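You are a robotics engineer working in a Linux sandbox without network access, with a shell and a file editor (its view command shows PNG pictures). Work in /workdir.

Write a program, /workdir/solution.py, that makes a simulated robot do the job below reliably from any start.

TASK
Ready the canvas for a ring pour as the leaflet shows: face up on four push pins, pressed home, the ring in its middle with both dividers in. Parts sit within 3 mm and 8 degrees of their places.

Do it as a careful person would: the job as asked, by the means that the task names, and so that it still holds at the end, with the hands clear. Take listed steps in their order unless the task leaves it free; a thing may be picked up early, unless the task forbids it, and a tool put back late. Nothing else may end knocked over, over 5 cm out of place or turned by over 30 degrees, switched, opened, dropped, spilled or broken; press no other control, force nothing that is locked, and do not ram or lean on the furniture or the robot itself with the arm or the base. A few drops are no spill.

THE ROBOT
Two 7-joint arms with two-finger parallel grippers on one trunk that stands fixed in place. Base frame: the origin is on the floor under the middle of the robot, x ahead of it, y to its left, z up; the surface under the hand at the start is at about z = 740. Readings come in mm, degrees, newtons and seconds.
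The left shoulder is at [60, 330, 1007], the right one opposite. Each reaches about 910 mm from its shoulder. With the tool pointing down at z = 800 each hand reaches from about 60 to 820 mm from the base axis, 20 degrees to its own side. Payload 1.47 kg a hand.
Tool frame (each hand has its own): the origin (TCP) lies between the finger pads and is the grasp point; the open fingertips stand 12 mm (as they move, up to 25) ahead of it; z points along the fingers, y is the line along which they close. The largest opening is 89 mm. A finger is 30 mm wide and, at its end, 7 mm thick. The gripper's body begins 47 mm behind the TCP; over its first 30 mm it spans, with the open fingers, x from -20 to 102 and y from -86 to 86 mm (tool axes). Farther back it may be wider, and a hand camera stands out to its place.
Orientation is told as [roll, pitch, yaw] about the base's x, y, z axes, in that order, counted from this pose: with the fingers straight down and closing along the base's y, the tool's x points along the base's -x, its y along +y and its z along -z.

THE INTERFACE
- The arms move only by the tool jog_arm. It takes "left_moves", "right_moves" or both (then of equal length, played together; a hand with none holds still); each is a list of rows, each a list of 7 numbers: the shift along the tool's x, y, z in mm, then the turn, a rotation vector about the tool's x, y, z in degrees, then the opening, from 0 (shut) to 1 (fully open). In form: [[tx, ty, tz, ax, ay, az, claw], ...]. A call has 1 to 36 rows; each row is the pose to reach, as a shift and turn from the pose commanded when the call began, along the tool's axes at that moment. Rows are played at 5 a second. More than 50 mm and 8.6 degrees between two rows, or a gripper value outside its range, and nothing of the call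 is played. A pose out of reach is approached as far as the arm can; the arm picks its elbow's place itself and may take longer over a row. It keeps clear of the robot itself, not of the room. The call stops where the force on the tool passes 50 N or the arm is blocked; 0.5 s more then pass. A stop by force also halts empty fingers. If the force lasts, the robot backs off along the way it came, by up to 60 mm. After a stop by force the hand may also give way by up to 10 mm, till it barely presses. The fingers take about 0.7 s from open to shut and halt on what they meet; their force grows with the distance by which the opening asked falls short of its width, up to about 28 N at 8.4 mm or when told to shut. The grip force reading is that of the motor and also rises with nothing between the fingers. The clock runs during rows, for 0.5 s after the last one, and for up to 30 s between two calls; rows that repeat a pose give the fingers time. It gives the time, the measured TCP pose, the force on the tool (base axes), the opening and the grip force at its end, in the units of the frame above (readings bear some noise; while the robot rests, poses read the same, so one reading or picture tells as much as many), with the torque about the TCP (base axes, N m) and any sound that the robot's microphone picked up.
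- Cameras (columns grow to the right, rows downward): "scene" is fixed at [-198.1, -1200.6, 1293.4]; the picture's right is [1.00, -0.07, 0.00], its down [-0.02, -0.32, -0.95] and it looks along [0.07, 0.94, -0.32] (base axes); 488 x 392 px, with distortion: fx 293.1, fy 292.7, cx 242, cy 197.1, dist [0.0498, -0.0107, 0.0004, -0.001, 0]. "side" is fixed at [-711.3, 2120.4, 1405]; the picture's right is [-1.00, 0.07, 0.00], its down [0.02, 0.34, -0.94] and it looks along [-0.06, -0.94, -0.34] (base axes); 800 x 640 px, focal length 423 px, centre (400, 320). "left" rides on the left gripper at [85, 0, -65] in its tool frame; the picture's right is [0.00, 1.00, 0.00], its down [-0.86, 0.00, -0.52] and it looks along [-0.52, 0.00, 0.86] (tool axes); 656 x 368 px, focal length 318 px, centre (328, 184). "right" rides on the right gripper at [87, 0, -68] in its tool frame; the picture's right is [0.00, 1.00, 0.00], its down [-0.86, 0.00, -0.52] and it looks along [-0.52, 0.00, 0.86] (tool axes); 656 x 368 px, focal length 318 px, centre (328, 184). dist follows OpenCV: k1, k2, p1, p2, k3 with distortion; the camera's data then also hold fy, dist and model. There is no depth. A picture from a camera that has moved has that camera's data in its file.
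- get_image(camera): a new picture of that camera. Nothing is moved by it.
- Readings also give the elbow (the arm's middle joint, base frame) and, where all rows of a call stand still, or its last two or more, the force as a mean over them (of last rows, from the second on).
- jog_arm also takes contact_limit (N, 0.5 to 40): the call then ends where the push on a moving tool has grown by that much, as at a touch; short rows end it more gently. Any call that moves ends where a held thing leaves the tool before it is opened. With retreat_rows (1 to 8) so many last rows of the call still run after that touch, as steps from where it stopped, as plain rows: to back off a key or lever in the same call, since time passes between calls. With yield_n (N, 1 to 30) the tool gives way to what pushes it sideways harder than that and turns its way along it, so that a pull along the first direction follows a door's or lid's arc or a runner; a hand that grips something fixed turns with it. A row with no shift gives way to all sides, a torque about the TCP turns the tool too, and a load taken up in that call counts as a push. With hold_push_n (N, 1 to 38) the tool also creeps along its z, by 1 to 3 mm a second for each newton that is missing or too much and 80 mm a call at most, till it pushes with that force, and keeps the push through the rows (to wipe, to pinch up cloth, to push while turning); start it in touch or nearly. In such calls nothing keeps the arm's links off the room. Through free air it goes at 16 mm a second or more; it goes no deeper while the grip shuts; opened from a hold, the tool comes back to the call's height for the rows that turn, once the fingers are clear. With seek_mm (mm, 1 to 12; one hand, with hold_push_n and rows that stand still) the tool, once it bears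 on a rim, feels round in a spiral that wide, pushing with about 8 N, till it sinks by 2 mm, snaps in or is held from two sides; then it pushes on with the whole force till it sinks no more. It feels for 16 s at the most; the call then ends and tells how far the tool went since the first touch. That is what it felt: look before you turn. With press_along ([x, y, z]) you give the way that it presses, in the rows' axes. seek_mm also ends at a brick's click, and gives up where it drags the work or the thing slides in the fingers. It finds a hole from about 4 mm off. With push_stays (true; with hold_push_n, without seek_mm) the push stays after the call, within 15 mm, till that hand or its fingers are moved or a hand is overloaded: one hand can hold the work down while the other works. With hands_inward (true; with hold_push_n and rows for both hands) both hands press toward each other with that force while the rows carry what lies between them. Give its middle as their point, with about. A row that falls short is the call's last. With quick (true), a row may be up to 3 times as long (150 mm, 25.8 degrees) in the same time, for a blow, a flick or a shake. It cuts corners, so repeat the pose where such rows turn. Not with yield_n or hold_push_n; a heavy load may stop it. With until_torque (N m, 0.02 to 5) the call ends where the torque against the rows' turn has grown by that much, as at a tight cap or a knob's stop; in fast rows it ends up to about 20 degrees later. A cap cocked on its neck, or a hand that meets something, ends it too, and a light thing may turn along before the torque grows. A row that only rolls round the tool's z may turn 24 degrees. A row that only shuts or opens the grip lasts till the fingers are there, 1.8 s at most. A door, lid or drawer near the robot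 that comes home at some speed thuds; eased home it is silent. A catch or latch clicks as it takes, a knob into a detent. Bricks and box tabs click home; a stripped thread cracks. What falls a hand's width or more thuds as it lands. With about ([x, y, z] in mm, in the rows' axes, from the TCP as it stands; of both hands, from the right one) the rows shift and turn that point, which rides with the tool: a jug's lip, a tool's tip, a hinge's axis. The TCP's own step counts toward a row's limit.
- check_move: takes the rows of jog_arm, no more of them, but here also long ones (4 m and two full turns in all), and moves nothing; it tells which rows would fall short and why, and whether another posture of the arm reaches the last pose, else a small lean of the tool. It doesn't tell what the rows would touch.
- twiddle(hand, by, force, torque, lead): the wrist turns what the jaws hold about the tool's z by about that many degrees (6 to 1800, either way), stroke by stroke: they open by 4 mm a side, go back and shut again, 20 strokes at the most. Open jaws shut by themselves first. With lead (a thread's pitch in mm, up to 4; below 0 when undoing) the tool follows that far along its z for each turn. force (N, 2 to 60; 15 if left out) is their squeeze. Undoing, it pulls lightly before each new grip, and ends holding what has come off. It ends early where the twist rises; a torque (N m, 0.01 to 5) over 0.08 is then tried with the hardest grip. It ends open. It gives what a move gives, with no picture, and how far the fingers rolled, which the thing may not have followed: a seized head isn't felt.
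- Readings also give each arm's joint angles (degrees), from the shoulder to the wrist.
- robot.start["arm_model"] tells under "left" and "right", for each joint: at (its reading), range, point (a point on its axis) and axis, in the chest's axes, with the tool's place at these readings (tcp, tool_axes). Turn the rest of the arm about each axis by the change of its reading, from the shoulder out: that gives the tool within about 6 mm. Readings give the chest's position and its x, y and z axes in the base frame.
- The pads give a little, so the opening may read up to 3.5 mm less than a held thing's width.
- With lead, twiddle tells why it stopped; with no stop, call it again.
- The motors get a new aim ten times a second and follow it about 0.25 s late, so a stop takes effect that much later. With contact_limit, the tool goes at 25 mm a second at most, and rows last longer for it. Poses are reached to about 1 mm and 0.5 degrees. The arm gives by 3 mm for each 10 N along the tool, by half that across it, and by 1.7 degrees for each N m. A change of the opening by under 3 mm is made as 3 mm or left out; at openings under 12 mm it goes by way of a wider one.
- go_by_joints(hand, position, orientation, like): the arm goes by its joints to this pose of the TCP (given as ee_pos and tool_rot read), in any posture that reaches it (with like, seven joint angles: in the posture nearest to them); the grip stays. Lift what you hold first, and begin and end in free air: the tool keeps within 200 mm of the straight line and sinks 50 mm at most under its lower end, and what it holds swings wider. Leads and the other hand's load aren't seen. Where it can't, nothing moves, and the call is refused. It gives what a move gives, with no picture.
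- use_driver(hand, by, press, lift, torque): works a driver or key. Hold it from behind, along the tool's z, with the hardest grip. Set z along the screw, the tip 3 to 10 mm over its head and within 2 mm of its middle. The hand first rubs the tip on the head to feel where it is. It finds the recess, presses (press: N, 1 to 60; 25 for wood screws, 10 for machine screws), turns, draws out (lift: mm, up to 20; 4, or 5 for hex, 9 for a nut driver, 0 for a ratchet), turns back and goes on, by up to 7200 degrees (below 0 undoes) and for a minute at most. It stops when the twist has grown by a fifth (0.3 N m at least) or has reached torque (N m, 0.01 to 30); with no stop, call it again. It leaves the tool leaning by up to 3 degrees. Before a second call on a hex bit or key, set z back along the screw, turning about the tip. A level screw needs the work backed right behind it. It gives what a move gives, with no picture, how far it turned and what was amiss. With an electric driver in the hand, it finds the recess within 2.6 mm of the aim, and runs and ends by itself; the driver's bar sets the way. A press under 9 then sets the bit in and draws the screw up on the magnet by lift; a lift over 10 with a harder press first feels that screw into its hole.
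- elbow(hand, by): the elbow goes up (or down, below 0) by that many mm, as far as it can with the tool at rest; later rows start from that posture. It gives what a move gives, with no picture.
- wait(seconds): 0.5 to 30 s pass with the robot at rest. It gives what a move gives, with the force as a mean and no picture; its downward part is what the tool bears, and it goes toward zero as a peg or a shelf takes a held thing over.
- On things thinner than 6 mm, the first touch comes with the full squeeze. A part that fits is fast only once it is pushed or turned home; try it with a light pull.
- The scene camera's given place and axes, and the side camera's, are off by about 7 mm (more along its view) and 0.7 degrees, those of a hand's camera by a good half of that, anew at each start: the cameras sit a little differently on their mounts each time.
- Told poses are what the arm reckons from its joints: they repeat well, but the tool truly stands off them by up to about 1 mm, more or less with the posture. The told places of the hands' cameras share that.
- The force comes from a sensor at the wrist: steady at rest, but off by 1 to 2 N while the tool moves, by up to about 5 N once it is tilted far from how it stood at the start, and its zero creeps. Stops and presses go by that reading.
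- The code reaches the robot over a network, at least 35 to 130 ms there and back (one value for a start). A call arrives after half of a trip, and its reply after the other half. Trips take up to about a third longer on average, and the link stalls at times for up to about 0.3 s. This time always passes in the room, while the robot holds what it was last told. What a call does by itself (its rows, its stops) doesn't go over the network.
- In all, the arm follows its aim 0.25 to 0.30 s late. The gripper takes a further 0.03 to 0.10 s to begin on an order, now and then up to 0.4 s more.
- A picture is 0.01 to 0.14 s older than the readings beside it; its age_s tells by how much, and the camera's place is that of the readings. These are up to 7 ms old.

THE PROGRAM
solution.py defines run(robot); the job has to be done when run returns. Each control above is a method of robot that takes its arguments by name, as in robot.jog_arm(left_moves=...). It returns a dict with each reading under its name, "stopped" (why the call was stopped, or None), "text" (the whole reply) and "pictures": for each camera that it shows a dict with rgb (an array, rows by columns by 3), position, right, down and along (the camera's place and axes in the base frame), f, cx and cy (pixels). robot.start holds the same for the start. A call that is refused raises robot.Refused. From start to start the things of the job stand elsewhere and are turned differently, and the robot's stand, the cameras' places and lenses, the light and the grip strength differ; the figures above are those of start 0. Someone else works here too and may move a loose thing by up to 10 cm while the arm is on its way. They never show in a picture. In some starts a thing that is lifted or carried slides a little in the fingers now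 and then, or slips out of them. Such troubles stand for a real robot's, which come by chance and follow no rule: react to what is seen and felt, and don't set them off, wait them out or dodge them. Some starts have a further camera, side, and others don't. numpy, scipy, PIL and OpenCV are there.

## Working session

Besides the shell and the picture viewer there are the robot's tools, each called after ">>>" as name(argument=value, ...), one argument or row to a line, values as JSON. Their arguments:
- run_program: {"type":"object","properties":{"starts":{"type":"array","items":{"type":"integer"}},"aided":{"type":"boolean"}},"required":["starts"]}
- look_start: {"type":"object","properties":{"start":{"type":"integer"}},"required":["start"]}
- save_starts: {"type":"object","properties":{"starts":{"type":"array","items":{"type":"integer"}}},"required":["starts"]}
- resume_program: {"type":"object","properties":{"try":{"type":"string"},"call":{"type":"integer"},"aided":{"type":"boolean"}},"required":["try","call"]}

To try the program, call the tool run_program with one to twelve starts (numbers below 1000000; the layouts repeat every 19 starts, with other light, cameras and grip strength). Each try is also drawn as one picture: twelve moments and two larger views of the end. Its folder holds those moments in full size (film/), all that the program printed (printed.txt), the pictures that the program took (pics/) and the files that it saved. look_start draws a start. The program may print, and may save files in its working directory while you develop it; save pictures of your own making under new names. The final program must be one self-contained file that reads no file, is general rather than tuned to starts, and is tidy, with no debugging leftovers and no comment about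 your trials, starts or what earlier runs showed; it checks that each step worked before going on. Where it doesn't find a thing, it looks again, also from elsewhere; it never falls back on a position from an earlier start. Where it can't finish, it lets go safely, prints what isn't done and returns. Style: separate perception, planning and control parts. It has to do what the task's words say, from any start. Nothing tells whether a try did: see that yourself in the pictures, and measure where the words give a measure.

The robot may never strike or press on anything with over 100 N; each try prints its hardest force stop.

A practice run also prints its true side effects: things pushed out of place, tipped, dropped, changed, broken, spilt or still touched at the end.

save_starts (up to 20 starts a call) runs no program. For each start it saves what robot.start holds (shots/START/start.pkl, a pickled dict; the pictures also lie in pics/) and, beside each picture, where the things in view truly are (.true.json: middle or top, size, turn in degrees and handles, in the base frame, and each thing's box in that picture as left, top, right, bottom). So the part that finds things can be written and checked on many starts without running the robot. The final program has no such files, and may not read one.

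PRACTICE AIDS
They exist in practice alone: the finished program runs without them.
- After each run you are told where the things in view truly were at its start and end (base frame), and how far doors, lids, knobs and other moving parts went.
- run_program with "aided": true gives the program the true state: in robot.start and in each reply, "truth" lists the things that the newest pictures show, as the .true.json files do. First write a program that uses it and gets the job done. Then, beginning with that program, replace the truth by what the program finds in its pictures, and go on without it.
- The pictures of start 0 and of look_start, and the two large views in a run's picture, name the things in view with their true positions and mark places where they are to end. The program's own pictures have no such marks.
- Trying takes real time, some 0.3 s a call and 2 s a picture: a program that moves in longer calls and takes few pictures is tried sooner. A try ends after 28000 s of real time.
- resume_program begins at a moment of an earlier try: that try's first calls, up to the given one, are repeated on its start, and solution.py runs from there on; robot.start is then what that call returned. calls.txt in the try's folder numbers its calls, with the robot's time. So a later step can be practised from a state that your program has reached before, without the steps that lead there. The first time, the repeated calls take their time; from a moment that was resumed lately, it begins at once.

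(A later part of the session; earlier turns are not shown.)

```bash
cd /workdir && cat src/h_job.py
```

```text
# ======================================================================================
# Control: both arms, and looking with them
# ======================================================================================

class Cell:
    """The two arms and what they know of the scene."""

    def __init__(self, robot):
        self.left, self.right = self.arms = Arm(robot, "left"), Arm(robot, "right")
        self.left.other, self.right.other = self.right, self.left
        self.scene = None

    def park(self, arm, centre=None):
        """Takes an arm out of the other one's way."""
        centre = self.scene.board.centre if centre is None else centre
        if arm.side * (arm.position[1] - centre[1]) < 400 or arm.position[2] < 1000:
            arm.rise(950)
            arm.unwind(np.array([380.0, centre[1] + arm.side * 430, 1060.0]), tool_axes(180, 10))

    def overview(self, arm, centre, aside):
        """A picture from straight above a place to the arm's own side of centre."""
        arm.rise(950)
        arm.opening = FULL_OPENING
        arm.unwind(*camera_pose([max(centre[0] + 20, 440), centre[1] + arm.side * aside, BOARD_Z], 430, tool_axes(180, 31)))
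        return arm.view()

    def overviews(self, arm, asides=(170, 290, 50, -120)):
        """Pictures of the board from above, from one place after another."""
        self.park(arm.other)
        for aside in asides:
            yield self.overview(arm, self.scene.board.centre, aside)

    def close_views(self, arm, target, distance, pitch, count=2):
        self.park(arm.other)
        arm.rise(950 if self.scene.face_up else TRAVEL_Z)
        arm.opening = FULL_OPENING
        return [arm.look(*pose) for pose in plan_views(arm.kinematics, self.scene, target, distance, pitch, count)]

    def nearer_arm(self, place):
        return self.left if place[1] > 0 else self.right

    def left_if_in_reach(self, place):
        return self.left if gap(place, self.left.kinematics.points[0]) < 670 else self.right

    def track_frame(self, views):
        """Brings the place of the face-down canvas up to date. Tells whether the views show it."""
        scene = self.scene
        square, share = fit_square(views, scene.canvas, frame_edges, (10, 4, 3))
        if share < 0.12:
            score, rough = spot_frame(views[0])
            if score < 0.65:
                return False
            rough.yaw = scene.canvas.yaw + wrap(rough.yaw - scene.canvas.yaw, 90)
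            square, share = fit_square(views, rough, frame_edges, (10, 4, 3))
        log("frame", square.centre, square.yaw, share)
        if share >= 0.12:
            scene.canvas = square
        return share >= 0.12

    def find_canvas(self):
        """Finds the canvas, whichever way up it lies. Tells whether it lies flat."""
        scene, guesses = self.scene, []
        for view in self.overviews(self.right, (0, 120, -100)):
            for face_up, spot, edges in ((False, spot_frame, frame_edges), (True, spot_face, face_edges)):
                score, rough = spot(view)
                square, share = fit_square([view], rough, edges, (8, 4, 3))
                log("canvas", face_up, score, square.centre, square.yaw, share)
                if score > 0.65 and share > 0.7:
                    scene.canvas, scene.face_up = square, face_up
                    return True
                guesses.append((score - 0.15 * face_up, rough, face_up))
        score, rough, face_up = max(guesses, key=lambda guess: guess[0])
        if score < 0.5:
            raise Miss("the canvas wasn't found")
        scene.canvas, scene.face_up = rough, face_up
        return False

    def track_ring(self, views, names=()):
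        """Brings the ring's place and turn up to date, and gives those of the named dividers that are in it."""
        old = self.scene.ring
        ring = old.triangulate(views, 8, firm=(2, *Ring.UPRIGHT))
        log("ring", ring.centre, round(ring.support, 2), ring.groove_yaw(views))
        if ring.support < 0.4:
            raise Miss("the ring is no longer where it was seen")
        ring.centre[2] = self.scene.floor(ring.centre) + RING_HEIGHT
        plates = list(filter(None, (spot_fitted(views, name, ring, self.scene.canvas) for name in names)))
        if plates:
            yaw = bearing(plates[-1].axes[:, 0])
        else:
            yaw = bearing(old.axes[:, 0]) if self.scene.fitted and not names else ring.groove_yaw(views)
        self.scene.ring = ring.placed(ring.centre, turn(EZ, yaw))
        return [plate.name for plate in plates]

    def inspect(self):
        """Measures the face-up canvas and the ring on it, and sees which dividers are in."""
        scene, arm = self.scene, self.right
        self.park(self.left)
        arm.rise(950)
        arm.opening = FULL_OPENING
        views = [arm.look(*camera_pose(scene.canvas.point(0, 0, 20), distance, tool_axes(yaw, pitch)))
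                 for distance, yaw, pitch in ((250, 180, 31), (230, 130, 0))]
        canvas, share = fit_square(views, scene.canvas, face_edges, (8, 4, 3))
        log("face", canvas.centre, canvas.yaw, share)
        if share < 0.5:
            raise Miss("the canvas is no longer where it was seen")
        scene.canvas = canvas
        scene.fitted, scene.checked = self.track_ring(views, DIVIDER_TURNS), True

    def confirm(self, arm, part, name):
        """A last look at a part from just above it, before the fingers go down."""
        score, seen = part.match(arm.view(), 12)
        log("last look", score, seen.centre - part.centre)
        if score < 0.45 or np.linalg.norm(seen.centre - part.centre) > 4.0:
            raise Miss(f"{name} has been moved")

    def measure_held(self, arm, views):
        """Measures anew how a part sits in the fingers, in which it may have slid or turned."""
        part = arm.held
        best = part.triangulate(views, 8)
        for angle in (-12, 12, -25, 25, -40, 40):
            if best.support > 0.6:
                break
            spin = turn(arm.axes[:, 1], angle)
            turned = part.placed(part.middle + spin @ (part.centre - part.middle), spin @ part.axes)
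            best = max(best, turned.triangulate(views, 14), key=lambda fit: fit.support)
        old = arm.load
        if best.support < 0.35:
            log("held? ", best.support)
            raise Miss(f"what the {arm.name} hand holds wasn't seen")
        arm.take(best)
        log("held", arm.name, arm.load.centre, arm.load.axes[:, 2], "change", arm.load.centre - old.centre, rotvec(arm.load.axes @ old.axes.T), round(best.support, 2))

    def carry(self, arm, position, axes, radius):
        """Takes the hand's load to above a pose, low over the things, so that it wouldn't fall far."""
        points, begin = self.scene.obstacles(), arm.aim
        route, underside = low_route(points, arm.held.middle, position + axes @ arm.load.middle, radius,
                                     BOARD_Z + 2 * PIN_RADIUS)
        height = max(position[2], underside - min((arm.load.surface() @ tool.T)[:, 2].min() for tool in (begin[1], axes)))
        log("carry", len(route), underside, height - arm.position[2])
        arm.rise(height, speed=50.0)
        for place in route[:-1]:
            arm.move(at_height(place - begin[1] @ arm.load.middle, height), speed=70.0)
        arm.move(at_height(position, height), axes, speed=70.0)

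    def free_hand(self, arm):
        """Opens a hand that holds nothing any longer, and draws it back."""
        arm.unload()
        arm.release(min(arm.width + 12, FULL_OPENING) if arm.opening <= max(arm.width - 1, 0) else arm.width)
        if arm.position[2] < 950:
            arm.shift(-45 * arm.axes[:, 2], speed=60.0)

    def withdraw(self):
        """Lowers whatever is still held until it rests, lets go, and takes both hands clear."""
        for arm in self.arms:
            with suppress(Miss):
                if arm.holds:
                    arm.touch(min(TABLE_Z - arm.position[2], 0) * EZ, 3.0, speed=25.0)
                    self.free_hand(arm)
            with suppress(Miss):
                self.park(arm, None if self.scene else np.zeros(3))


# ======================================================================================
# Control: the steps of the job
# ======================================================================================

class Step:
    """A step of the job, which is tried anew after a miss."""

    ATTEMPTS = 9
    what = ""

    def __init__(self, cell):
        self.cell, self.left, self.right = cell, cell.left, cell.right
        self.fumbles = 0    # how often running the fingers have missed the thing as it lies

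    @property
    def scene(self):
        return self.cell.scene

    def attempt(self):
        raise NotImplementedError

    def set_down(self, arm):
        """Puts what a hand holds in a safe place."""
        raise NotImplementedError

    def recover(self):
        """Leaves both hands empty and clear of the things."""
        self.left.rest(1.0)
        if self.scene:
            self.scene.checked = False
        for arm in sorted(self.cell.arms, key=lambda arm: arm.holds):
            if arm.holds:
                self.cell.park(arm.other)
                self.set_down(arm)
            else:
                with suppress(Miss):
                    self.cell.free_hand(arm)

    def perform(self):
        """Gives None once the step is done, else why its last attempt failed."""
        reason = None
        for _ in range(self.ATTEMPTS):
            try:
                if reason:
                    self.recover()
                return self.attempt()
            except Exception as trouble:    # a refused call, or a fit that fails on an odd picture, is a miss too
                reason = str(trouble) or repr(trouble)
                self.fumbles = self.fumbles + 1 if isinstance(trouble, Fumble) else 0
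                missed(self, trouble)  # DEBUG
        with suppress(Exception):
            self.recover()
        return reason


class Survey(Step):
    """Finds the canvas, measures on it how each hand's camera sits, and finds what stands round it."""

    ATTEMPTS = 3
    what = "finding the things"

    def find_canvas(self):
        for aside in (200, 300, 120):
            views = [self.cell.overview(arm, (420, 0), aside) for arm in self.cell.arms]
            score, rough = max((spot_frame(view) for view in views), key=lambda match: match[0])
            if score > 0.65:
                return rough
        raise Miss("the canvas wasn't found")

    def calibrate(self, rough):
        """Makes both arms and their cameras agree on where the canvas is, and gives it."""
        arms, pictures, own = self.cell.arms, [], []
        for arm in arms:
            self.cell.park(arm.other, rough.centre)
            views = [arm.look(*camera_pose(rough.centre, 280, tool_axes(yaw * arm.side, pitch, roll * arm.side)))
                     for yaw, pitch, roll in ((40, 10, 0), (100, 0, 0), (180, 28, 0), (270, 10, 0), (180, 20, 25))]
            square, share = fit_square(views, rough, frame_edges, (9, 4, 3), [arm.mount], (1, 1, 1, 1))
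            log("calibrated", arm.name, square.centre, square.yaw, share, arm.mount.error)
            if share < 0.7:
                raise Miss("the canvas couldn't be measured")
            arm.mount.gains = white_balance(views, square)
            pictures.append(views)
            own.append(square)
        canvas = Square(at_height((own[0].centre + own[1].centre) / 2, rough.centre[2]), (own[0].yaw + own[1].yaw) / 2)
        if gap(own[0].centre, own[1].centre) > 6:
            raise Miss("the canvas has been moved")
        for arm, views in zip(arms, pictures):
            square, share = fit_square(views, canvas, frame_edges, (6, 3), [arm.mount], (1, 1, 1, 0))
            log("calibrated", arm.name, square.centre, square.yaw, share, arm.mount.error)
            arm.correct(square.centre - canvas.centre)
        return canvas

    def attempt(self):
        cell = self.cell
        for arm in cell.arms:
            arm.rise(1100)
        canvas = self.calibrate(self.find_canvas())
        pickle.dump([(a.offset,a.mount.error,a.mount.gains) for a in cell.arms]+[canvas.centre,canvas.yaw],open('cal.pkl','wb')) # DEBUG
        cell.park(self.right, canvas.centre)
        for aside in (230, 130, 330):
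            view = cell.overview(self.left, canvas.centre, aside)
            score, block = spot_block(view)
            if score > 0.8:
                break
        else:
            raise Miss("the board's block wasn't found")
        cell.scene = scene = Scene(canvas, fit_square([view], block, block_edges)[0])
        log("block", score, scene.block.centre, scene.block.yaw)
        for view in cell.overviews(self.right):
            scene.ring = scene.ring or spot_ring(view, scene.board, BOARD_HALF)
            for name in DIVIDER_TURNS:
                patch = divider_patch(view, name, scene.board)
                if name not in scene.dividers and patch.any():
                    plate = standing_divider(view, name, scene.board, patch)
                    log(name, plate.centre, plate.support)
                    if plate.support > 0.3:
                        scene.dividers[name] = plate
            if scene.ring and len(scene.dividers) == 2:
                break
        scene.stands = [Square(at_height(plate.centre, BOARD_Z + STAND_HEIGHT), bearing(plate.axes[:, 0]))
                        for plate in scene.dividers.values()]


class SetPin(Step):
    """The left hand picks a pin and passes it to the right one, which presses it into a corner."""

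    def __init__(self, cell, corner):
        super().__init__(cell)
        self.corner = corner
        self.what = f"the pin at the {'far' if corner[0] > 0 else 'near'} {'left' if corner[1] > 0 else 'right'} corner"

    @property
    def hole(self):
        return self.scene.hole(self.corner)

    def attempt(self):
        if self.corner in self.scene.filled:
            return
        pin = self.find()
        if pin.axis[2] < -0.8 and gap(pin.along(PIN_TIP), self.hole) < 6:
            self.push_home(pin)
        else:
            self.fetch(pin)
            self.hand_over()
            self.watch()
            self.insert()
        self.scene.filled.append(self.corner)
        self.right.release(32.0)
        self.right.shift(45 * EZ, speed=60.0)

    def find(self):
        """The loose pin that lies by the hole, else the one that lies most freely, measured from close by."""
        scene = self.scene
        for view in self.cell.overviews(self.left):
            self.cell.track_frame([view])
            spots = spot_pins(view, scene)
            if spots:
                break
        else:
            raise Miss("no loose pin was found")
        log("spots", spots)
        scene.loose = []
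        fixed = cKDTree(scene.obstacles()[:, :2])

        def room(spot):
            return min([fixed.query(spot[:2])[0], 40] + [gap(spot, other) - 12 for other in spots if other is not spot])
< truncated lines 329-569 >
...ntre - canvas.centre, 0), self.cell.nearer_arm(canvas.centre)
            way = heading(bearing(back) + wrap(canvas.yaw - bearing(back), 90))
            axes = easiest(arm, [(canvas.centre, frame(-EZ, sign * way)) for sign in (1, -1)])[1]
            self.cell.park(arm.other)
            if scene.face_up:
                arm.drag(canvas.centre + HOLE_HALF * way, back, axes, 30.0, 10.0)
            else:
                arm.drag(canvas.centre + (WELL_HALF - PAD_HALF - 10) * way, back + 10 * way, axes, 30.0, 0.0)
            self.fumbles = 0
        raise Miss("the canvas doesn't lie flat in its place")

    def attempt(self):
        self.straighten()
        if not self.scene.face_up:
            self.check_pins()
            place = canvas_place(self.scene)
            self.lift(place)
            self.hand_over()
            self.left.follow([self.left.pose_for(*pose) for pose in turning_path(place)])
            self.stand(place)
            self.straighten()
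        if not self.scene.face_up:
            raise Miss("the canvas lies face down")


class SetRing(Step):
    """Stands the ring in the middle of the canvas, its grooves square to the edges."""

    what = "standing the ring in the canvas's middle"

    def find(self):
        """Finds the canvas and the ring, which may stand on it or beside it."""
        scene = self.scene
        self.cell.find_canvas()
        for view in self.cell.overviews(self.right):
            ring = spot_ring(view, scene.canvas, CANVAS_HALF - 15) or spot_ring(view, scene.board, BOARD_HALF + 10)
            if ring:
                break
        else:
            raise Miss("the ring wasn't found")
        scene.ring = ring
        if scene.canvas.within(ring.centre, CANVAS_HALF):
            self.cell.inspect()
        else:
            self.cell.track_ring(self.cell.close_views(self.right, ring.centre, 190, 25))

    def pick(self):
        scene, arm, ring = self.scene, self.right, self.scene.ring
        grip = best_grip(ring_grips(ring), arm.kinematics, scene.obstacles(but=[ring]))
        if grip is None:
            raise Miss("there is no room to grip the ring")
        arm.travel(grip.pose[0] + 60 * EZ, grip.pose[1], height=950, opening=FULL_OPENING)
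        self.cell.confirm(arm, ring, "the ring")
        arm.descend(grip, 36.0)
        arm.close_on(ring, grip.width, "the ring")
        scene.ring = None

    def set_down(self, arm):
        """Carries the ring to the middle; one that is on the canvas already is barely lifted."""
        canvas, ring = self.scene.canvas, arm.held
        near = canvas.within(ring.centre, CANVAS_HALF)
        nearest = bearing(ring.axes[:, 0]) + wrap(canvas.yaw - bearing(ring.axes[:, 0]), 90)
        position, axes = easiest(arm, [arm.pose_for(canvas.point(0, 0, RING_HEIGHT), turn(EZ, nearest + angle))
                                       for angle in ((0,) if near else (0, 90, 180, 270))])
        if not near:
            self.cell.carry(arm, position, axes, RING_RADIUS + 12)
        arm.rise(position[2] + 4, speed=20.0)
        arm.approach(position + 4 * EZ, axes, -EZ, (1.0, 0.0))
        arm.touch(-14 * EZ, 2.0)
        arm.settle(at_height(position, arm.position[2] + 0.8), axes)
        log("ring set", arm.held.centre - canvas.centre, arm.force)
        self.scene.ring = arm.held
        arm.release(2 * RING_RADIUS + 12)
        arm.shift(55 * EZ, speed=60.0)

    def centre(self, tolerance):
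        """Sets the ring anew until it is no further than tolerance from its place."""
        if not self.scene.checked:
            self.find()
        for allowed in (tolerance, tolerance, 2.0, 2.3):
            if self.scene.ring_is_centred(allowed):
                return
            self.pick()
            self.set_down(self.right)
            self.cell.inspect()
        if not self.scene.ring_is_centred(2.6):
            raise Miss("the ring didn't come to stand in the middle")

    def attempt(self):
        self.centre(1.3)


class SetDivider(Step):
    """Takes a divider from its stand, or from where it has fallen, and lowers it into the ring's grooves."""

    ATTEMPTS = 12

    def __init__(self, cell, name):
        super().__init__(cell)
        self.name, self.what = name, f"putting the {name} divider in"
        self.stood = None    # the divider as it was in its stand

    def patches(self, views):
        return [divider_patch(view, self.name, self.scene.board) for view in views]

    def find(self):
        """Measures the divider, wherever it is."""
        scene, arm = self.scene, self.right
        for view in self.cell.overviews(arm, (110, 330, 0, -120)):
            patch = divider_patch(view, self.name, scene.board)
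            if patch.any():
                break
        else:
            raise Miss(f"the {self.name} divider wasn't found")
        plate = standing_divider(view, self.name, scene.board, patch)
        if any(gap(plate.centre, stand.centre) < 20 for stand in scene.stands):
            views = [arm.look(*camera_pose(plate.centre, 210, tool_axes(yaw, 0))) for yaw in (130, 230)]
            plate = plate.triangulate(views, 10)
            log("plate", plate.centre, plate.axes[:, 0], plate.axes[:, 2], plate.support, plate.agreement(views, self.patches(views)))
            if plate.support > 0.6 and plate.axes[2, 2] < -0.99 and abs(plate.centre[2] - BOARD_Z - DIVIDER_HEIGHT) < 4:
                self.stood = scene.dividers[self.name] = plate
                return plate
        return self.study(patch_place(view, patch, scene.floor(patch_place(view, patch, BOARD_Z + 30)) + 15))

    def study(self, spot):
        """Measures the divider that lies or leans at about that place."""
        views = self.cell.close_views(self.cell.nearer_arm(spot), spot, 220, 5, count=3)
        seen = [(view, patch) for view, patch in zip(views, self.patches(views)) if patch.any()]
        if len(seen) < 2:
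            raise Miss(f"the {self.name} divider is no longer where it was seen")
        views, patches = zip(*seen)
        middle = meeting_point([view.position for view in views], [patch_place(*pair, spot[2]) for pair in seen], spot)
        self.scene.dividers[self.name] = plate = stray_divider(views, patches, self.name, middle)
        log("stray", plate.bare, plate.middle, plate.face, plate.axes[:, 2], plate.support)
        return plate

    def pick(self, plate, grip):
        """The right hand takes the divider by its faces, and brings it up to the ring."""
        arm, (position, axes) = self.right, grip.pose
        self.cell.park(self.left)
        arm.travel(position - 35 * axes[:, 2], axes, height=930, opening=grip.opening)
        arm.descend(grip, 18.0)
        arm.close_on(Divider(self.name, plate.centre, arm.axes), grip.width, f"the {self.name} divider")
        del self.scene.dividers[self.name]
        arm.shift(-20 * axes[:, 2], speed=25.0)
        position, axes = self.over_ring(10, "teal")
        if gap(position, arm.position) > 80:
            self.cell.carry(arm, position + 68 * level(arm.position - position), axes, DIVIDER_HALF + 8)

    def pinch(self, arm, plate, grip):
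        """Takes a lying divider by its edges, with the fingers right down on what it lies on."""
        position, axes = grip.pose
        self.cell.park(arm.other)
        arm.travel(position - 30 * axes[:, 2], axes, height=950, opening=grip.opening)
        arm.descend(grip, 12.0)
        arm.touch(-8 * plate.face, 2.0, speed=5.0)
        arm.close_on(plate, grip.width, f"the {self.name} divider's edges", grip.width - 4)
        del self.scene.dividers[self.name]
        arm.shift(10 * EZ, speed=15.0)

    def hand_over(self):
        """The right hand takes the divider that the left one has pinched by the faces at its top."""
        giver, taker = self.left, self.right
        place, axes = self.scene.canvas.point(0, 55, 72), pinching_axes(-UNDER, SLANT)
        self.cell.carry(giver, at_height(place, BOARD_Z), pinching_axes(EZ, EY), 60.0)
        giver.rise(place[2] + 10, speed=50.0)
        giver.move(place - axes @ giver.load.middle, axes, speed=50.0)
        position, axes = min(divider_grips(giver.held), key=lambda grip: grip.cost).pose
        taker.travel(position - 35 * axes[:, 2], axes, height=950, opening=22.0)
        self.cell.measure_held(giver, [giver.view(), taker.view()])
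        plate = giver.held
        if plate.axes[:, 2] @ SLANT < 0.96 or (giver.position - plate.centre) @ SLANT < PAD_HALF + 13:
            raise Miss(f"the {self.name} divider has slid in the fingers")
        grip = min(divider_grips(plate), key=lambda grip: grip.cost)
        taker.descend(grip, 18.0)
        pinched, giver.load = giver.load, None
        try:
            taker.close_on(Divider(self.name, plate.centre, taker.axes), grip.width, f"the {self.name} divider")
        finally:
            giver.load = pinched
        giver.release(2 * DIVIDER_HALF + 16)
        giver.shift(-50 * giver.axes[:, 2], speed=60.0)

    def nudge(self, plate):
        """Slides a divider that can't be gripped downhill, or out into the open, and gives the place."""
        scene, top = self.scene, plate.middle
        if plate.face[2] < 0.97 and plate.support > 0.4:
            way = level(plate.face)
        elif scene.floor(top) == scene.canvas.centre[2] < top[2]:
            way = level(top - scene.ring.centre)
        else:
            way = level(free_places(scene, top, scene.obstacles(but=[plate]), 0.3)[0] - top)
        arm, across = self.cell.nearer_arm(top), np.cross(EZ, way)
        axes = easiest(arm, [(top, frame(-EZ, sign * across)) for sign in (1, -1)])[1]
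        self.cell.park(arm.other)
        arm.drag(top + 10 * way, 30 * way, axes, 0.0, 5.0)
        self.fumbles = 0
        return top + 30 * way

    def fetch(self, plate):
        """Brings the divider into the right hand; one that has fallen is passed to it by the left."""
        for _ in range(4):
            points = np.concatenate([self.scene.obstacles(but=[plate]), self.scene.board.top(BOARD_HALF)])
            sure = plate.upright or (plate.support > 0.4 and self.fumbles < 2)
            grip = sure and best_grip(divider_grips(plate), self.right.kinematics, points)
            if grip:
                return self.pick(plate, grip)
            grip = sure and best_grip(pinching_grips(plate), self.left.kinematics, points)
            if grip:
                self.pinch(self.left, plate, grip)
                return self.hand_over()
            for arm in self.cell.arms:
                grip = sure and best_grip(pinching_grips(plate, (0, 90, 180, 270)), arm.kinematics, points)
                if grip:
                    self.pinch(arm, plate, grip)
                    break
            if plate.upright and gap(plate.centre, self.scene.ring.centre) < RING_RADIUS:
                break
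            plate = self.study(self.set_down(arm) if grip else self.nudge(plate))
        raise Miss(f"there is no room to grip the {self.name} divider")

    def set_down(self, arm):
        """Lays a pinched divider on the canvas, and puts one held by its faces back into its stand. Gives the place."""
        scene = self.scene
        if arm.gripped > DIVIDER_HALF:
            position, axes = divider_laying_pose(arm, self.left, scene)
        else:
            free = free_places(scene, scene.board.point(0, -200), scene.obstacles())[0]
            stood = self.stood or Divider(self.name, free + DIVIDER_HEIGHT * EZ, tool_axes(180))
            position, axes = arm.pose_for(stood.centre, stood.axes)
        self.cell.carry(arm, position + 8 * EZ, axes, 60.0)
        arm.approach(position + (8 if arm.gripped > DIVIDER_HALF else 20) * EZ, axes, -EZ, (4.0, 0.0))
        arm.touch(position - 4 * EZ - arm.position, 3.0)
        place = arm.held.middle
        arm.release(arm.width + 12)
        arm.rise(930)
        return place

    def over_ring(self, height, name=None, aside=0.0):
        """The right hand's pose that has the divider that high over its seat, or over that of the one named."""
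        seat = self.scene.divider_seat(name or self.name)
        return self.right.pose_for(seat.world([aside, 0, -height]), seat.axes)

    def measure(self):
        """Shows the divider's face to the left camera, just above the ring, and measures both."""
        arm, watcher = self.right, self.left
        position, axes = self.over_ring(DIVIDER_HEIGHT + 10, "teal")
        arm.rise(position[2], speed=45.0)
        arm.move(position, axes, speed=60.0)
        watcher.travel(*camera_pose(self.scene.ring.centre + 30 * EZ, 235, tool_axes(-90, -38)), height=950, opening=FULL_OPENING)
        views = [arm.view(), watcher.view()]
        self.cell.measure_held(arm, views)
        self.cell.track_ring(views)

    def lower(self, aside):
        """Lowers the divider into the grooves by feel. Tells whether it came down on the canvas."""
        arm, seat = self.right, self.scene.divider_seat(self.name)
        arm.move(*self.over_ring(DIVIDER_HEIGHT + 10, aside=aside))
        first = (RING_HEIGHT if self.name == "pink" else DIVIDER_HEIGHT) + 2
        arm.approach(*self.over_ring(first, aside=aside), -EZ, (7.0, 3.0, 0.0))
        log("off", (arm.held.world([0, 0, 60]) - seat.centre) @ seat.axes, rotvec(arm.held.axes @ seat.axes.T))
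        for height in (RING_HEIGHT + 2, 36, 24, 12, -3):
            position, axes = arm.steered(*self.over_ring(height, aside=aside))
            if arm.touch(position - arm.aim[0], 3.0, speed=15.0) and arm.touch(position - arm.aim[0], 4.0):
                break
        short = arm.held.centre[2] - seat.centre[2]
        log("short", short)
        return short < 10.0

    def attempt(self):
        scene, arm = self.scene, self.right
        plate = self.find()
        if plate.upright:
            in_ring = scene.canvas.within(plate.centre, CANVAS_HALF)
            if in_ring:
                del scene.dividers[self.name]
            SetRing(self.cell).centre(2.6)
            if self.name in scene.fitted:
                return
            if in_ring:
                plate = self.study(scene.ring.centre)
        self.fetch(plate)
        for aside in (0.0, 0.0, 1.5, -1.5):
            self.measure()
            if self.lower(aside):
                break
            arm.rise(935, speed=30.0)
        else:
            raise Miss(f"the {self.name} divider didn't go into its grooves")
        arm.release(16.0)
        arm.shift(40 * EZ, speed=60.0)
        self.cell.inspect()
        if self.name not in scene.fitted:
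            raise Miss(f"the {self.name} divider wasn't seen in its grooves")


class CheckRing(SetRing):
    """Sets the ring right if the dividers have shifted it, and makes sure that both are in."""

    what = "checking the ring and its dividers"

    def attempt(self):
        self.centre(1.6)
        if len(self.scene.fitted) < 2:
            raise Miss("a divider isn't in its grooves")
```

```bash
cd /workdir && sed -n 325,572p src/h_job.py
```

```text
        fixed = cKDTree(scene.obstacles()[:, :2])

        def room(spot):
            return min([fixed.query(spot[:2])[0], 40] + [gap(spot, other) - 12 for other in spots if other is not spot])

        return self.study(max(spots, key=lambda spot: (gap(spot, self.hole) < 35, room(spot))))

    def study(self, spot):
        """Measures the pin at a place, and with it its neighbours and the block."""
        scene = self.scene
        views = self.cell.close_views(self.cell.left_if_in_reach(spot), spot, 190, 15)
        if scene.canvas.within(spot, CANVAS_HALF + 20):
            self.cell.track_frame(views)
        near = sorted((place for place in spot_pins(views[0], scene) if gap(place, spot) < 75), key=lambda p: gap(p, spot))
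        scene.loose = [measure_loose_pin(views, place, scene.floor(place)) for place in near]
        for pin in scene.loose: log("pin", pin.centre, pin.axis, round(pin.support, 2))
        if not near or scene.loose[0].support < 0.3:
            raise Miss("a pin is no longer where it was seen")
        block, share = fit_square(views, scene.block, block_edges, (5, 3))
        log("block", block.centre, block.yaw, share)
        if share > 0.4:
            scene.block = block
        return scene.loose[0]

    def pick(self, arm, pin, grip):
        """Takes a pin, after a last look from just above it."""
        position, axes = grip.pose
        self.cell.park(arm.other)
        arm.travel(position + 40 * EZ, axes, opening=45.0)
        self.cell.confirm(arm, pin, "a pin")
        arm.descend(grip, 22.0)
        arm.grip(0.0)
        if not arm.grips(grip.width) and not arm.grips(2 * PIN_PROFILE[0, 1]):
            raise Fumble("the fingers missed a pin")
        arm.take(pin.placed(pin.centre - axes[:, 1] * ((pin.middle - arm.position) @ axes[:, 1]) * (grip.width < 25)))
        self.scene.loose.remove(pin)

    def set_down(self, arm):
        """Lays the held pin in a free spot, and gives the place."""
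        (position, axes), place = laying_pose(arm, self.left, self.scene)
        if max(arm.axes[2, 2], axes[2, 2]) < -0.99:
            self.cell.carry(arm, position + 10 * EZ, axes, 45.0)
            arm.move(position + 10 * EZ, axes, speed=60.0)
        else:
            arm.travel(position + 10 * EZ, axes)
        arm.touch(-14 * EZ, 3.0)
        arm.shift(0.5 * EZ)
        arm.release(arm.width + 14)
        arm.rise()
        return place

    def nudge(self, arm, pin):
        """Rolls a pin that can't be measured or gripped a little way out into the open, and gives the place."""
        scene, top = self.scene, pin.middle + PIN_RADIUS * EZ
        inside = scene.canvas.within(top, WELL_HALF)
        way = level((scene.canvas.centre if inside else free_places(scene, top, scene.obstacles(but=[pin]), 0.3)[0]) - top)
        axes = easiest(arm, [(top, frame(-EZ, sign * way)) for sign in (1, -1)])[1]
        self.cell.park(arm.other)
        arm.drag(top + 5 * way, 35 * way, axes, 0.0, 3.0)
        self.fumbles = 0
        return pin.middle + 15 * way

    def fetch(self, pin):
        """Brings a pin into the left hand, head free; one in a tight spot or out of reach is first laid elsewhere."""
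        for _ in range(4):
            points, sure = self.scene.obstacles(but=[pin]), pin.support > 0.55 and self.fumbles < 2
            arm = self.cell.left_if_in_reach(pin.middle)
            grip = sure and arm is self.left and best_grip(passing_grips(pin), arm.kinematics, points)
            if grip:
                log("passing grip", grip.opening, grip.cost)
                return self.pick(arm, pin, grip)
            grip = sure and best_grip(shifting_grips(pin), arm.kinematics, points, least=0.3)
            if grip:
                log("shifting grip", grip.opening, grip.width, grip.cost, (grip.pose[0] - pin.centre) @ pin.axes)
                self.pick(arm, pin, grip)
            pin = self.study(self.set_down(arm) if grip else self.nudge(arm, pin))
        raise Miss("there is no room to grip a pin")

    def hand_over(self):
        """The right hand takes the pin by its head, low over the hollow of the frame."""
        giver, taker, canvas = self.left, self.right, self.scene.canvas
        giver.take(Pin(giver.held.centre, frame(giver.held.axis, giver.axes[:, 2])))
        self.cell.carry(giver, *giver.pose_for(canvas.centre, frame(EY, -EZ)), 45.0)
        giver.shift((canvas.centre[2] + 40 - giver.held.centre[2]) * EZ, speed=60.0)
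        giver.move(*giver.pose_for(canvas.point(0, 0, 58), frame(SLANT, UNDER)), speed=60.0)
        ahead = finger_reach(2 * PIN_RADIUS)
        taker.travel(giver.held.along(PIN_HEAD - ahead - 25), frame(SLANT, UNDER), height=930, opening=32.0)
        self.cell.measure_held(giver, [giver.view(), taker.view()])
        pin = giver.held
        pads = np.concatenate(box_corners(giver.pose, gripper_boxes(giver.width)[[0, 4]]))
        depth = min(13.0, ((pads - pin.along(PIN_HEAD)) @ pin.axis).min() - 1.5)
        position, axes = pin.along(PIN_HEAD - ahead + depth), frame(pin.axis, UNDER)
        log("depth", depth, clearance((position, axes), 32.0, self.scene.obstacles()))
        if depth < 5.0 or pin.axis @ SLANT < 0.8 or clearance((position, axes), 32.0, self.scene.obstacles()) < 6:
            raise Miss("the pin has slid in the fingers")
        taker.approach(pin.along(PIN_HEAD - ahead - 3), axes, pin.axis, (12.0, 5.0, 0.0))
        taker.touch(position - taker.position, 4.0, speed=15.0)
        taker.grip(0.0)
        if not taker.grips(2 * PIN_PROFILE[0, 1]):
            raise Miss("the right hand missed the pin's head")
        taker.take(Pin(pin.centre, axes))
        giver.release(36.0)
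        giver.shift(-50 * giver.axes[:, 2], speed=80.0)

    def over_hole(self, height, aside=(0, 0)):
        """The right hand's pose that has the pin upright, with its tip that high over the hole."""
        return self.right.pose_for(self.hole + [*aside, height + PIN_TIP], frame(-EZ, -EY))

    def measure(self):
        """Measures the frame and the held pin with both cameras. Gives the gap under the pin's flange."""
        arm, hole = self.right, self.hole
        views = [arm.view(), self.left.view()]
        if not self.cell.track_frame(views) or gap(hole, self.hole) > 15:
            raise Miss("the canvas has been moved")
        self.cell.measure_held(arm, views)
        arm.take(Pin(arm.held.centre, frame(arm.held.axis, arm.axes[:, 0])))
        return arm.held.along(PIN_SEAT)[2] - hole[2]

    def press(self, pose):
        """Pushes the pin straight down. Tells whether it went home."""
        arm, surface = self.right, self.scene.canvas.centre[2]
        arm.snapped, zero = False, arm.force[2]
        for _ in range(26):
            arm.bear_down(*pose, 1.8)
            push, depth = arm.force[2] - zero, surface - arm.held.along(PIN_TIP)[2]
            if arm.snapped or push > 32 or (push > 9 and depth < 2):
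                break
        log("pressed", push, depth, arm.snapped)
        arm.unload()
        return arm.snapped or (depth > 8 and self.measure() < 1.5)

    def watch(self):
        self.left.travel(*camera_pose(self.hole + 25 * EZ, 215, tool_axes(-90, -38)), opening=FULL_OPENING)

    def insert(self):
        """Brings the needle into the hole under both cameras' eyes, and presses the pin home."""
        arm = self.right
        arm.move(*self.over_hole(14), speed=60.0)
        for aside in ((0, 0), (0, 0), (1.5, 0), (-1.5, 0), (0, 1.5), (0, -1.5)):
            self.measure()
            if arm.load.axis[2] < 0.85:
                raise Miss("the pin has turned in the fingers")
            arm.approach(*self.over_hole(2.5, aside), -EZ, (7.0, 3.0, 0.0))
            log("tip off", arm.held.along(PIN_TIP) - self.hole)
            if self.press(self.over_hole(0, aside)):
                return
            arm.shift(28 * EZ, speed=30.0)
        raise Miss("the pin didn't go home")

    def push_home(self, pin):
        """Takes a pin that stands in the hole by its head, and presses it home there."""
        arm, axes, width = self.right, frame(-EZ, -EY), 2 * PIN_PROFILE[0, 1]
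        grip = Grip((pin.along(PIN_HEAD) + (finger_reach(width) - 13) * EZ, axes), 32.0, width)
        self.watch()
        arm.travel(grip.pose[0] + 30 * EZ, axes, height=930, opening=grip.opening)
        arm.descend(grip, 18.0)
        arm.close_on(Pin(pin.centre, axes), width, "a pin's head")
        self.scene.loose.remove(pin)
        if not self.press(self.over_hole(0)):
            self.insert()


class TurnCanvas(Step):
    """The right hand lifts the canvas; the left one takes its edge, turns it over and stands it on its pins."""

    what = "turning the canvas face up"

    def check_pins(self):
        """Sets anew any pin that isn't seen in its corner."""
        scene, view = self.scene, self.right.view()
        log("seated", [round(Pin.seated(scene.hole(corner)).match(view, 5)[0], 2) for corner in Scene.CORNERS])
        scene.filled = [corner for corner in Scene.CORNERS if Pin.seated(scene.hole(corner)).match(view, 5)[0] > 0.3]
        for corner in Scene.CORNERS:
            if corner not in scene.filled:
                reason = SetPin(self.cell, corner).perform()
                if reason:
                    raise Miss(reason)
                self.straighten()

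    def grip(self):
        return best_grip(bar_grips(self.scene.canvas), self.right.kinematics, self.scene.obstacles(but=[self.scene.canvas]))

    def lift(self, place):
        """Lifts the canvas by its right bar, with the left hand waiting above the other edge."""
        scene, arm, grip = self.scene, self.right, self.grip()
        arm.travel(grip.pose[0] + 50 * EZ, grip.pose[1], opening=FULL_OPENING)
        position, axes = edge_grip(Body(*turning_path(place)[0]))
        self.left.opening = 56.0
        self.left.unwind(at_height(position - 50 * axes[:, 2], 1000), axes)
        seen = scene.canvas
        if not self.cell.track_frame([arm.view()]) or gap(seen.point(0, -HOLE_HALF), scene.canvas.point(0, -HOLE_HALF)) > 4:
            raise Miss("the canvas has been moved")
        arm.descend(grip, 22.0)
        arm.grip(0.0)
        if not arm.grips(grip.width):
            raise Fumble("the fingers missed the frame")
        arm.take(Body(seen.point(0, 0, -CANVAS_HEIGHT / 2), seen.axes))
        arm.shift(LIFTED_HEIGHT * EZ, speed=40.0)
        arm.move(*arm.pose_for(*turning_path(place)[0]), speed=40.0, spin=12.0)

    def hand_over(self):
        giver, taker = self.right, self.left
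        position, axes = edge_grip(giver.held)
        taker.move(position - 50 * axes[:, 2], axes)
        if taker.touch(50 * axes[:, 2], 5.0, speed=25.0):
            raise Miss("a finger met the canvas's edge")
        taker.grip(0.0)
        if not taker.grips(CANVAS_HEIGHT):
            raise Miss("the left hand missed the canvas's edge")
        taker.take(giver.held)
        giver.release(44.0)
        giver.shift(-60 * giver.axes[:, 2], speed=60.0)
        self.cell.park(giver)

    def stand(self, place):
        arm, poses = self.left, lowering_poses(place)
        position, axes, opening = poses[0]
        arm.move(position, axes, speed=15.0)
        arm.release(opening)
        arm.follow(poses[1:])
        arm.shift(14 * place.axes[:, 1], speed=15.0)
        arm.shift(-60 * arm.axes[:, 2], speed=50.0)

    def set_down(self, arm):
        """Turns the canvas back as far as it has been turned, and lowers it onto the board."""
        place = canvas_place(self.scene)
        if arm is self.left:
            path = [arm.pose_for(*pose) for pose in turning_path(place)]
            reached = int(np.argmax([np.trace(axes @ arm.axes.T) for _, axes in path]))
            arm.move(*path[reached], speed=40.0, spin=12.0)
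            arm.follow(path[reached::-1])
        arm.move(*arm.pose_for(*turning_pose(place, LIFTED_TILT * (arm is self.left), 0, 20)), speed=40.0, spin=12.0)
        arm.touch(-27 * EZ, 4.0, speed=15.0)
        self.cell.free_hand(arm)

    def straighten(self):
        """Finds the canvas. If it can't be lifted, or stands face up but astray, it is drawn towards its place."""
        scene = self.scene
        for _ in range(4):
            flat = self.cell.find_canvas()
            canvas, place = scene.canvas, canvas_place(scene)
            astray = gap(canvas.centre, place.centre) + 0.55 * abs(wrap(canvas.yaw - place.yaw, 90))
            if flat and (astray < 40 if scene.face_up else self.fumbles < 2 and self.grip()):
                return
            back, arm = at_height(place.centre - canvas.centre, 0), self.cell.nearer_arm(canvas.centre)
            way = heading(bearing(back) + wrap(canvas.yaw - bearing(back), 90))
            axes = easiest(arm, [(canvas.centre, frame(-EZ, sign * way)) for sign in (1, -1)])[1]
            self.cell.park(arm.other)
```

```bash
cd /workdir && cat src/a_head.py src/a_const.py src/b_geom.py src/i_run.py src/g_arm.py
```

```text
"""Ready a canvas for a ring pour.

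One hand picks each lying push pin and passes it to the other, which presses it into a corner of
the frame. The hands then turn the canvas over between them, the ring goes into the middle, and
the pink and the teal divider go into the ring. All lengths are mm, in the robot's base frame.
"""
import copy
from contextlib import suppress
from dataclasses import dataclass

import cv2
import numpy as np
from scipy import ndimage
from scipy.optimize import least_squares
from scipy.spatial import cKDTree
from scipy.spatial.transform import Rotation

# The things of the job
TABLE_Z, BOARD_Z = 740.0, 746.0
BOARD_HALF = np.array([167.5, 380.0])
BLOCK_HALF, BLOCK_HEIGHT = 42.0, 12.0
BLOCK_ON_BOARD = 230.0                      # how far the wooden block stands left of the board's middle
CANVAS_HALF, CANVAS_HEIGHT = 101.6, 18.0
WOOD_HALF, WELL_HALF, HOLE_HALF = 92.6, 73.5, 86.3
CLOTH = 1.5
PIN_PROFILE = np.array([[-20.5, 7.95], [-17.6, 7.95], [-15.2, 5.7],    # (place on the axis, radius), head first
                        [-4.0, 6.0], [-1.55, 9.45], [1.55, 9.45]])
PIN_HEAD, (PIN_SEAT, PIN_RADIUS), PIN_TIP = PIN_PROFILE[0, 0], PIN_PROFILE[-1], 11.55
PIN_LENGTH = PIN_SEAT - PIN_HEAD            # what stands out of the frame
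RING_RADIUS, RING_BORE, RING_HEIGHT = 28.9, 26.1, 46.0
RIB_HALF, RIB_SPAN = 4.0, (22.0, 25.0)        # the ribs to each side of a groove, at the ring's top
DIVIDER_HALF, DIVIDER_HEIGHT, DIVIDER_THICKNESS = 25.5, 60.0, 2.4
DIVIDER_TOP = 61.6                          # how high it stands over the canvas when it is in
DIVIDER_TURNS = {"pink": -90.0, "teal": 0.0}    # the way that each runs across the canvas
STAND_HALF, STAND_HEIGHT = (35.5, 16.0), 16.0

# The grippers
FULL_OPENING = 89.0
PAD_HALF = 15.0
FINGER_REACH = np.array([[0, 19, 30, 45, 60, 70, 89], [24.5, 25.3, 25.1, 23.7, 21.2, 18.8, 12.5]])
CAMERA_PLACE = np.array([86.0, 0.0, -66.5])
CAMERA_SIGHT = np.array([-0.517, 0.0, 0.856])
TRAVEL_Z = 880.0


# ======================================================================================
# Geometry
# ======================================================================================

EX, EY, EZ = np.eye(3)
TOOL_DOWN = np.diag([-1.0, 1.0, -1.0])


class Miss(Exception):
    """A step went wrong, and may be tried again after a new look."""


class Fumble(Miss):
    """The fingers didn't get hold of a thing."""


def unit(v):
    v = np.asarray(v, float)
    return v / np.linalg.norm(v)


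def heading(degrees):
    a = np.radians(degrees)
    return np.array([np.cos(a), np.sin(a), 0.0])


def bearing(v):
    return np.degrees(np.arctan2(v[1], v[0]))


def wrap(degrees, period=360.0):
    return (degrees + period / 2) % period - period / 2


def turn(axis, degrees):
    return Rotation.from_rotvec(unit(axis) * np.radians(degrees)).as_matrix()


def rotvec(matrix):
    return Rotation.from_matrix(matrix).as_rotvec(degrees=True)


def frame(z, x):
    """Axes (as columns) with the given z, and x as near to the given one as may be."""
    z = unit(z)
    x = unit(x - z * np.dot(x, z))
    return np.column_stack([x, np.cross(z, x), z])


def tool_axes(yaw, pitch=0.0, roll=0.0):
    return Rotation.from_euler("xyz", [roll, pitch, yaw], degrees=True).as_matrix() @ TOOL_DOWN


def at_height(point, z):
    return np.array([point[0], point[1], z], float)


def level(v):
    return unit(at_height(v, 0.0))


def meeting_point(eyes, points, near):
    """Where the lines from the eyes through the points come closest; near settles it if they run alike."""
    normal, target = 0.01 * np.eye(3), 0.01 * near
    for eye, point in zip(eyes, points):
        across = np.eye(3) - np.outer(unit(point - eye), unit(point - eye))
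        normal, target = normal + across, target + across @ point
    return np.linalg.solve(normal, target)


def gap(a, b):
    """The distance between two places, seen from above."""
    return np.linalg.norm((np.asarray(a) - b)[..., :2], axis=-1)




def run(robot):
    cell = Cell(robot)
    steps = [Survey(cell), *(SetPin(cell, corner) for corner in Scene.CORNERS), TurnCanvas(cell), SetRing(cell),
             *(SetDivider(cell, name) for name in DIVIDER_TURNS), CheckRing(cell)]
    for index, step in enumerate(steps):
        reason = step.perform()
        if reason:
            print(f"Stopped, as {reason}. Not done: {'; '.join(rest.what for rest in steps[index:])}.")
            break
    cell.withdraw()
# ======================================================================================
# Control: an arm
# ======================================================================================

class Arm:
    """One arm: moves to poses given in the base frame, and keeps its latest readings."""

    MAX_ROWS = 36
    HOME = (np.zeros(3), np.eye(3))

    def __init__(self, robot, name):
        self.robot, self.name = robot, name
        self.side = 1.0 if name == "left" else -1.0
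        self.kinematics = Kinematics(robot.start, name)
        self.reply = robot.start
        self.other = None            # the other arm
        self.mount = Mount()
        self.offset = np.zeros(3)    # where this arm reckons things to be, less where they are
        self.load = None             # the part in the fingers, in the tool frame
        self.gripped = 0.0           # its width
        self.opening = min(self.width, FULL_OPENING)
        self.aim = self.pose         # the pose last commanded
        self.snapped = False         # whether a snap has been heard

    def reading(self, key):
        return np.array(self.reply[f"{self.name}_{key}"], float)

    @property
    def position(self):
        return self.reading("ee_pos") - self.offset

    @property
    def axes(self):
        roll, pitch, yaw = self.reading("tool_rot")
        return tool_axes(yaw, pitch, roll)

    @property
    def pose(self):
        return self.position, self.axes

    @property
    def joints(self):
        return self.reading("joint angles")

    @property
    def force(self):
        return self.reading("ft_force")

    @property
    def width(self):
        return float(self.reading("grip_width"))

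    @property
    def holds(self):
        return self.load is not None and self.width > (self.opening + self.gripped) / 2

    @property
    def held(self):
        return self.load.carried(self.HOME, self.pose)

    def take(self, part):
        self.load, self.gripped = part.carried(self.pose, self.HOME), self.width

    def correct(self, error):
        """Takes into account that the arm reckons things to be further by that much than they are."""
        self.offset, self.aim = self.offset + error, (self.aim[0] - error, self.aim[1])

    def pose_for(self, centre, axes):
        """The tool pose that gives the held part this pose."""
        tool = axes @ self.load.axes.T
        return centre - tool @ self.load.centre, tool

    def steered(self, position, axes):
        """The aim that brings the tool to a pose, given how it lags behind its present aim."""
        return position + self.aim[0] - self.position, self.aim[1] @ self.axes.T @ axes

    def listen(self, reply):
        self.reply = self.other.reply = reply
        self.snapped |= "snap" in reply["text"].partition("heard")[2]

    def play(self, poses, **options):
        """Runs through poses, one a row; a third entry of a pose is its opening. Tells if it was stopped."""
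        while poses:
            origin, axes = self.aim
            rows = []
            for pose in poses[:self.MAX_ROWS]:
                spin = rotvec(axes.T @ pose[1])
                if np.linalg.norm(spin) > 150:
                    break
                if len(pose) > 2:
                    self.opening = pose[2]
                claw = float(np.clip(self.opening / FULL_OPENING, 0, 1))
                rows.append([float(v) for v in (*(axes.T @ (pose[0] - origin)), *spin, claw)])
            self.listen(self.robot.jog_arm(**{f"{self.name}_moves": rows}, **options))
            trace(self, rows, options)
            stopped = self.reply["stopped"]
            if stopped and "left the tool" in stopped:
                loser = self.other if f"{self.other.name} hand" in stopped else self
                if loser.load is not None:
                    loser.load, self.aim = None, self.pose
                    raise Miss(f"what the {loser.name} hand held has slipped out")
            if stopped:
                self.aim = (self.position, axes) if "contact_limit" in options else self.pose
                return True
            self.aim, poses = tuple(poses[len(rows) - 1][:2]), poses[len(rows):]
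        return False

    def follow(self, poses):
        """Runs through poses in free air."""
        if self.play(poses):
            raise Miss(f"the {self.name} hand was stopped on its way")
        if np.linalg.norm(self.position - self.aim[0]) > 12 or np.linalg.norm(rotvec(self.axes.T @ self.aim[1])) > 5:
            self.aim = self.pose
            raise Miss(f"the {self.name} hand didn't reach its aim")

    def route(self, position, axes, speed, spin):
        """The rows to a pose, turning the wrist the way round that its range allows."""
        goal = (np.asarray(position, float), axes)
        swing, twist = swing_and_twist(self.aim[1], axes)
        laps = 0
        if abs(twist) > 5 and min(gap(self.other.position, end) for end in (self.aim[0], goal[0])) > 280:
            short, long = (abs(self.kinematics.follow(path_between(self.aim, goal, 12, n), self.joints)[0][6])
                           for n in (0, -np.sign(twist)))
            laps = -np.sign(twist) if short > 160 and long < short else 0
        angle = np.hypot(np.linalg.norm(swing), twist + 360 * laps)
        seconds = max(np.linalg.norm(goal[0] - self.aim[0]) / speed, angle / spin)
        return path_between(self.aim, goal, max(1, int(np.ceil(seconds * 5))), laps, ease=True)

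    def move(self, position, axes=None, opening=None, speed=145.0, spin=25.0):
        """A move through free air; speed in mm/s, spin in degrees/s."""
        if opening is not None:
            self.opening = opening
        self.follow(self.route(position, self.aim[1] if axes is None else axes, speed, spin))

    def shift(self, by, **options):
        self.move(self.aim[0] + by, **options)

    def rise(self, z=TRAVEL_Z, speed=100.0):
        if self.aim[0][2] < z - 1:
            self.move(self.kinematics.drawn_in(at_height(self.aim[0], z), self.aim[1]), speed=speed)

    def travel(self, position, axes, height=TRAVEL_Z, **options):
        """Goes up to a safe height, across, and down to a pose."""
        self.rise(height)
        over = self.kinematics.drawn_in(at_height(position, height), axes)
        if position[2] < height - 3:
            self.move(over, axes, **options)
        if position[2] < TRAVEL_Z and gap(over, position) > 1:
            self.move(at_height(position, TRAVEL_Z), axes, **options)
        self.move(position, axes, **options)

    def approach(self, position, axes, way, stages=(14.0, 6.0, 0.0)):
        """Comes up to a pose along a direction in stages, each of which makes good the last one's error."""
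        for distance in stages:
            self.move(*self.steered(position - distance * way, axes), speed=60.0)

    def settle(self, position, axes):
        """Corrects the tool's pose again and again, until it is very near to the given one."""
        for _ in range(5):
            if np.linalg.norm(self.position - position) < 0.45:
                break
            aim, aim_axes = self.steered(position, axes)
            self.follow([(0.3 * self.aim[0] + 0.7 * aim, aim_axes)] * 2)

    def touch(self, by, limit, speed=10.0):
        """Goes along a shift until the push has grown by limit. Tells whether it touched."""
        count = max(1, int(np.ceil(np.linalg.norm(by) / speed * 5)))
        return self.play(path_between(self.aim, (self.aim[0] + by, self.aim[1]), count), contact_limit=limit)

    def descend(self, grip, distance):
        """Brings the open fingers up to a grip, feeling their way for the last of that distance."""
        position, axes = grip.pose
        self.opening = grip.opening
        self.approach(position - distance * axes[:, 2], axes, axes[:, 2], (8.0, 0.0))
        self.touch(position - self.position, 4.0, speed=15.0)
        if (position - self.position) @ axes[:, 2] > grip.play:
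            raise Fumble("a finger came down on something")

    def drag(self, spot, by, axes, opening, push):
        """Sets the fingertips on a spot of a thing and slides it along; without a push, they only hook into it."""
        self.travel(spot + (finger_reach(opening) + 35) * EZ, axes, height=950, opening=opening)
        if not self.touch(-55 * EZ, 2.0, speed=15.0):
            raise Miss("there was nothing to slide")
        if push:
            self.play([self.aim] * 3 + self.route(self.aim[0] + by, axes, 25.0, 12.0), hold_push_n=push)
        else:
            self.shift(3 * EZ)
            self.touch(by, 15.0, speed=25.0)
        self.aim = self.pose
        self.shift(45 * EZ, speed=60.0)

    def bear_down(self, position, axes, step):
        """One step down, which keeps the tool over a pose although the arm gives sideways under load."""
        aim, aim_axes = self.steered(position, axes)
        aim = at_height(0.2 * self.aim[0] + 0.8 * aim, self.aim[0][2] - step)
        if self.position[2] - self.aim[0][2] > 2.0:
            aim += 0.25 * step * level(self.kinematics.points[0] - position)
        if self.play([(aim, path_between(self.aim, (aim, aim_axes), 4)[2][1])] * 2):
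            raise Miss(f"the {self.name} hand was stopped as it pushed")

    def unload(self):
        """Takes the push off the tool, which stays where it is."""
        self.play(path_between(self.aim, self.pose, 6))

    def grip(self, opening):
        """Opens or shuts the fingers."""
        self.opening = opening
        if self.play([self.aim] * 4):
            self.play([self.aim] * 4)

    def grips(self, width):
        return max(width - 5.0, (self.opening + width) / 2) < self.width < width + 2.0

    def close_on(self, part, width, name, opening=0.0):
        """Shuts the fingers on a part, which they push into their middle."""
        self.grip(opening)
        if not self.grips(width):
            raise Fumble(f"the fingers missed {name}")
        closing = self.axes[:, 1]
        self.take(part.placed(part.centre - closing * ((part.middle - self.position) @ closing)))

    def release(self, opening):
        self.load = None
        self.grip(opening)

    def rest(self, seconds=0.5):
        """Waits, and gives the mean force on the tool."""
        self.listen(self.robot.wait(seconds=seconds))
        trace(self, [], {"rest": seconds})
        return self.force

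    def unwind(self, position, axes):
        """Goes to a high pose in the elbow-up posture, whatever posture the arm has now."""
        like = self.kinematics.natural(position, axes)
        foreseen = self.kinematics.follow(path_between(self.aim, (position, axes), 12), self.joints)[0]
        if like is None or np.abs(foreseen - like).max() < 35:
            self.move(position, axes)
            if like is None or np.abs(self.joints - like).max() < 35:
                return
        self.rise(position[2] - 60)
        angles = Rotation.from_matrix(axes @ TOOL_DOWN).as_euler("xyz", degrees=True)
        with suppress(self.robot.Refused):
            self.listen(self.robot.go_by_joints(hand=self.name, position=(position + self.offset).tolist(),
                                                orientation=angles.tolist(), like=like.tolist()))
            trace(self, [], {"unwind": np.round(like)})
            self.aim = self.pose
        self.move(position, axes)

    def view(self):
        """A picture from the hand's camera, once the arm has come to rest."""
        self.rest()
        picture = self.robot.get_image(camera=self.name)["pictures"][self.name]
        return View(picture, self.mount, self.offset, box_corners(self.pose, gripper_boxes(self.width)[[0, 1, 2, 4, 5, 6]]))

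    def look(self, position, axes):
        self.move(position, axes)
        return self.view()
```

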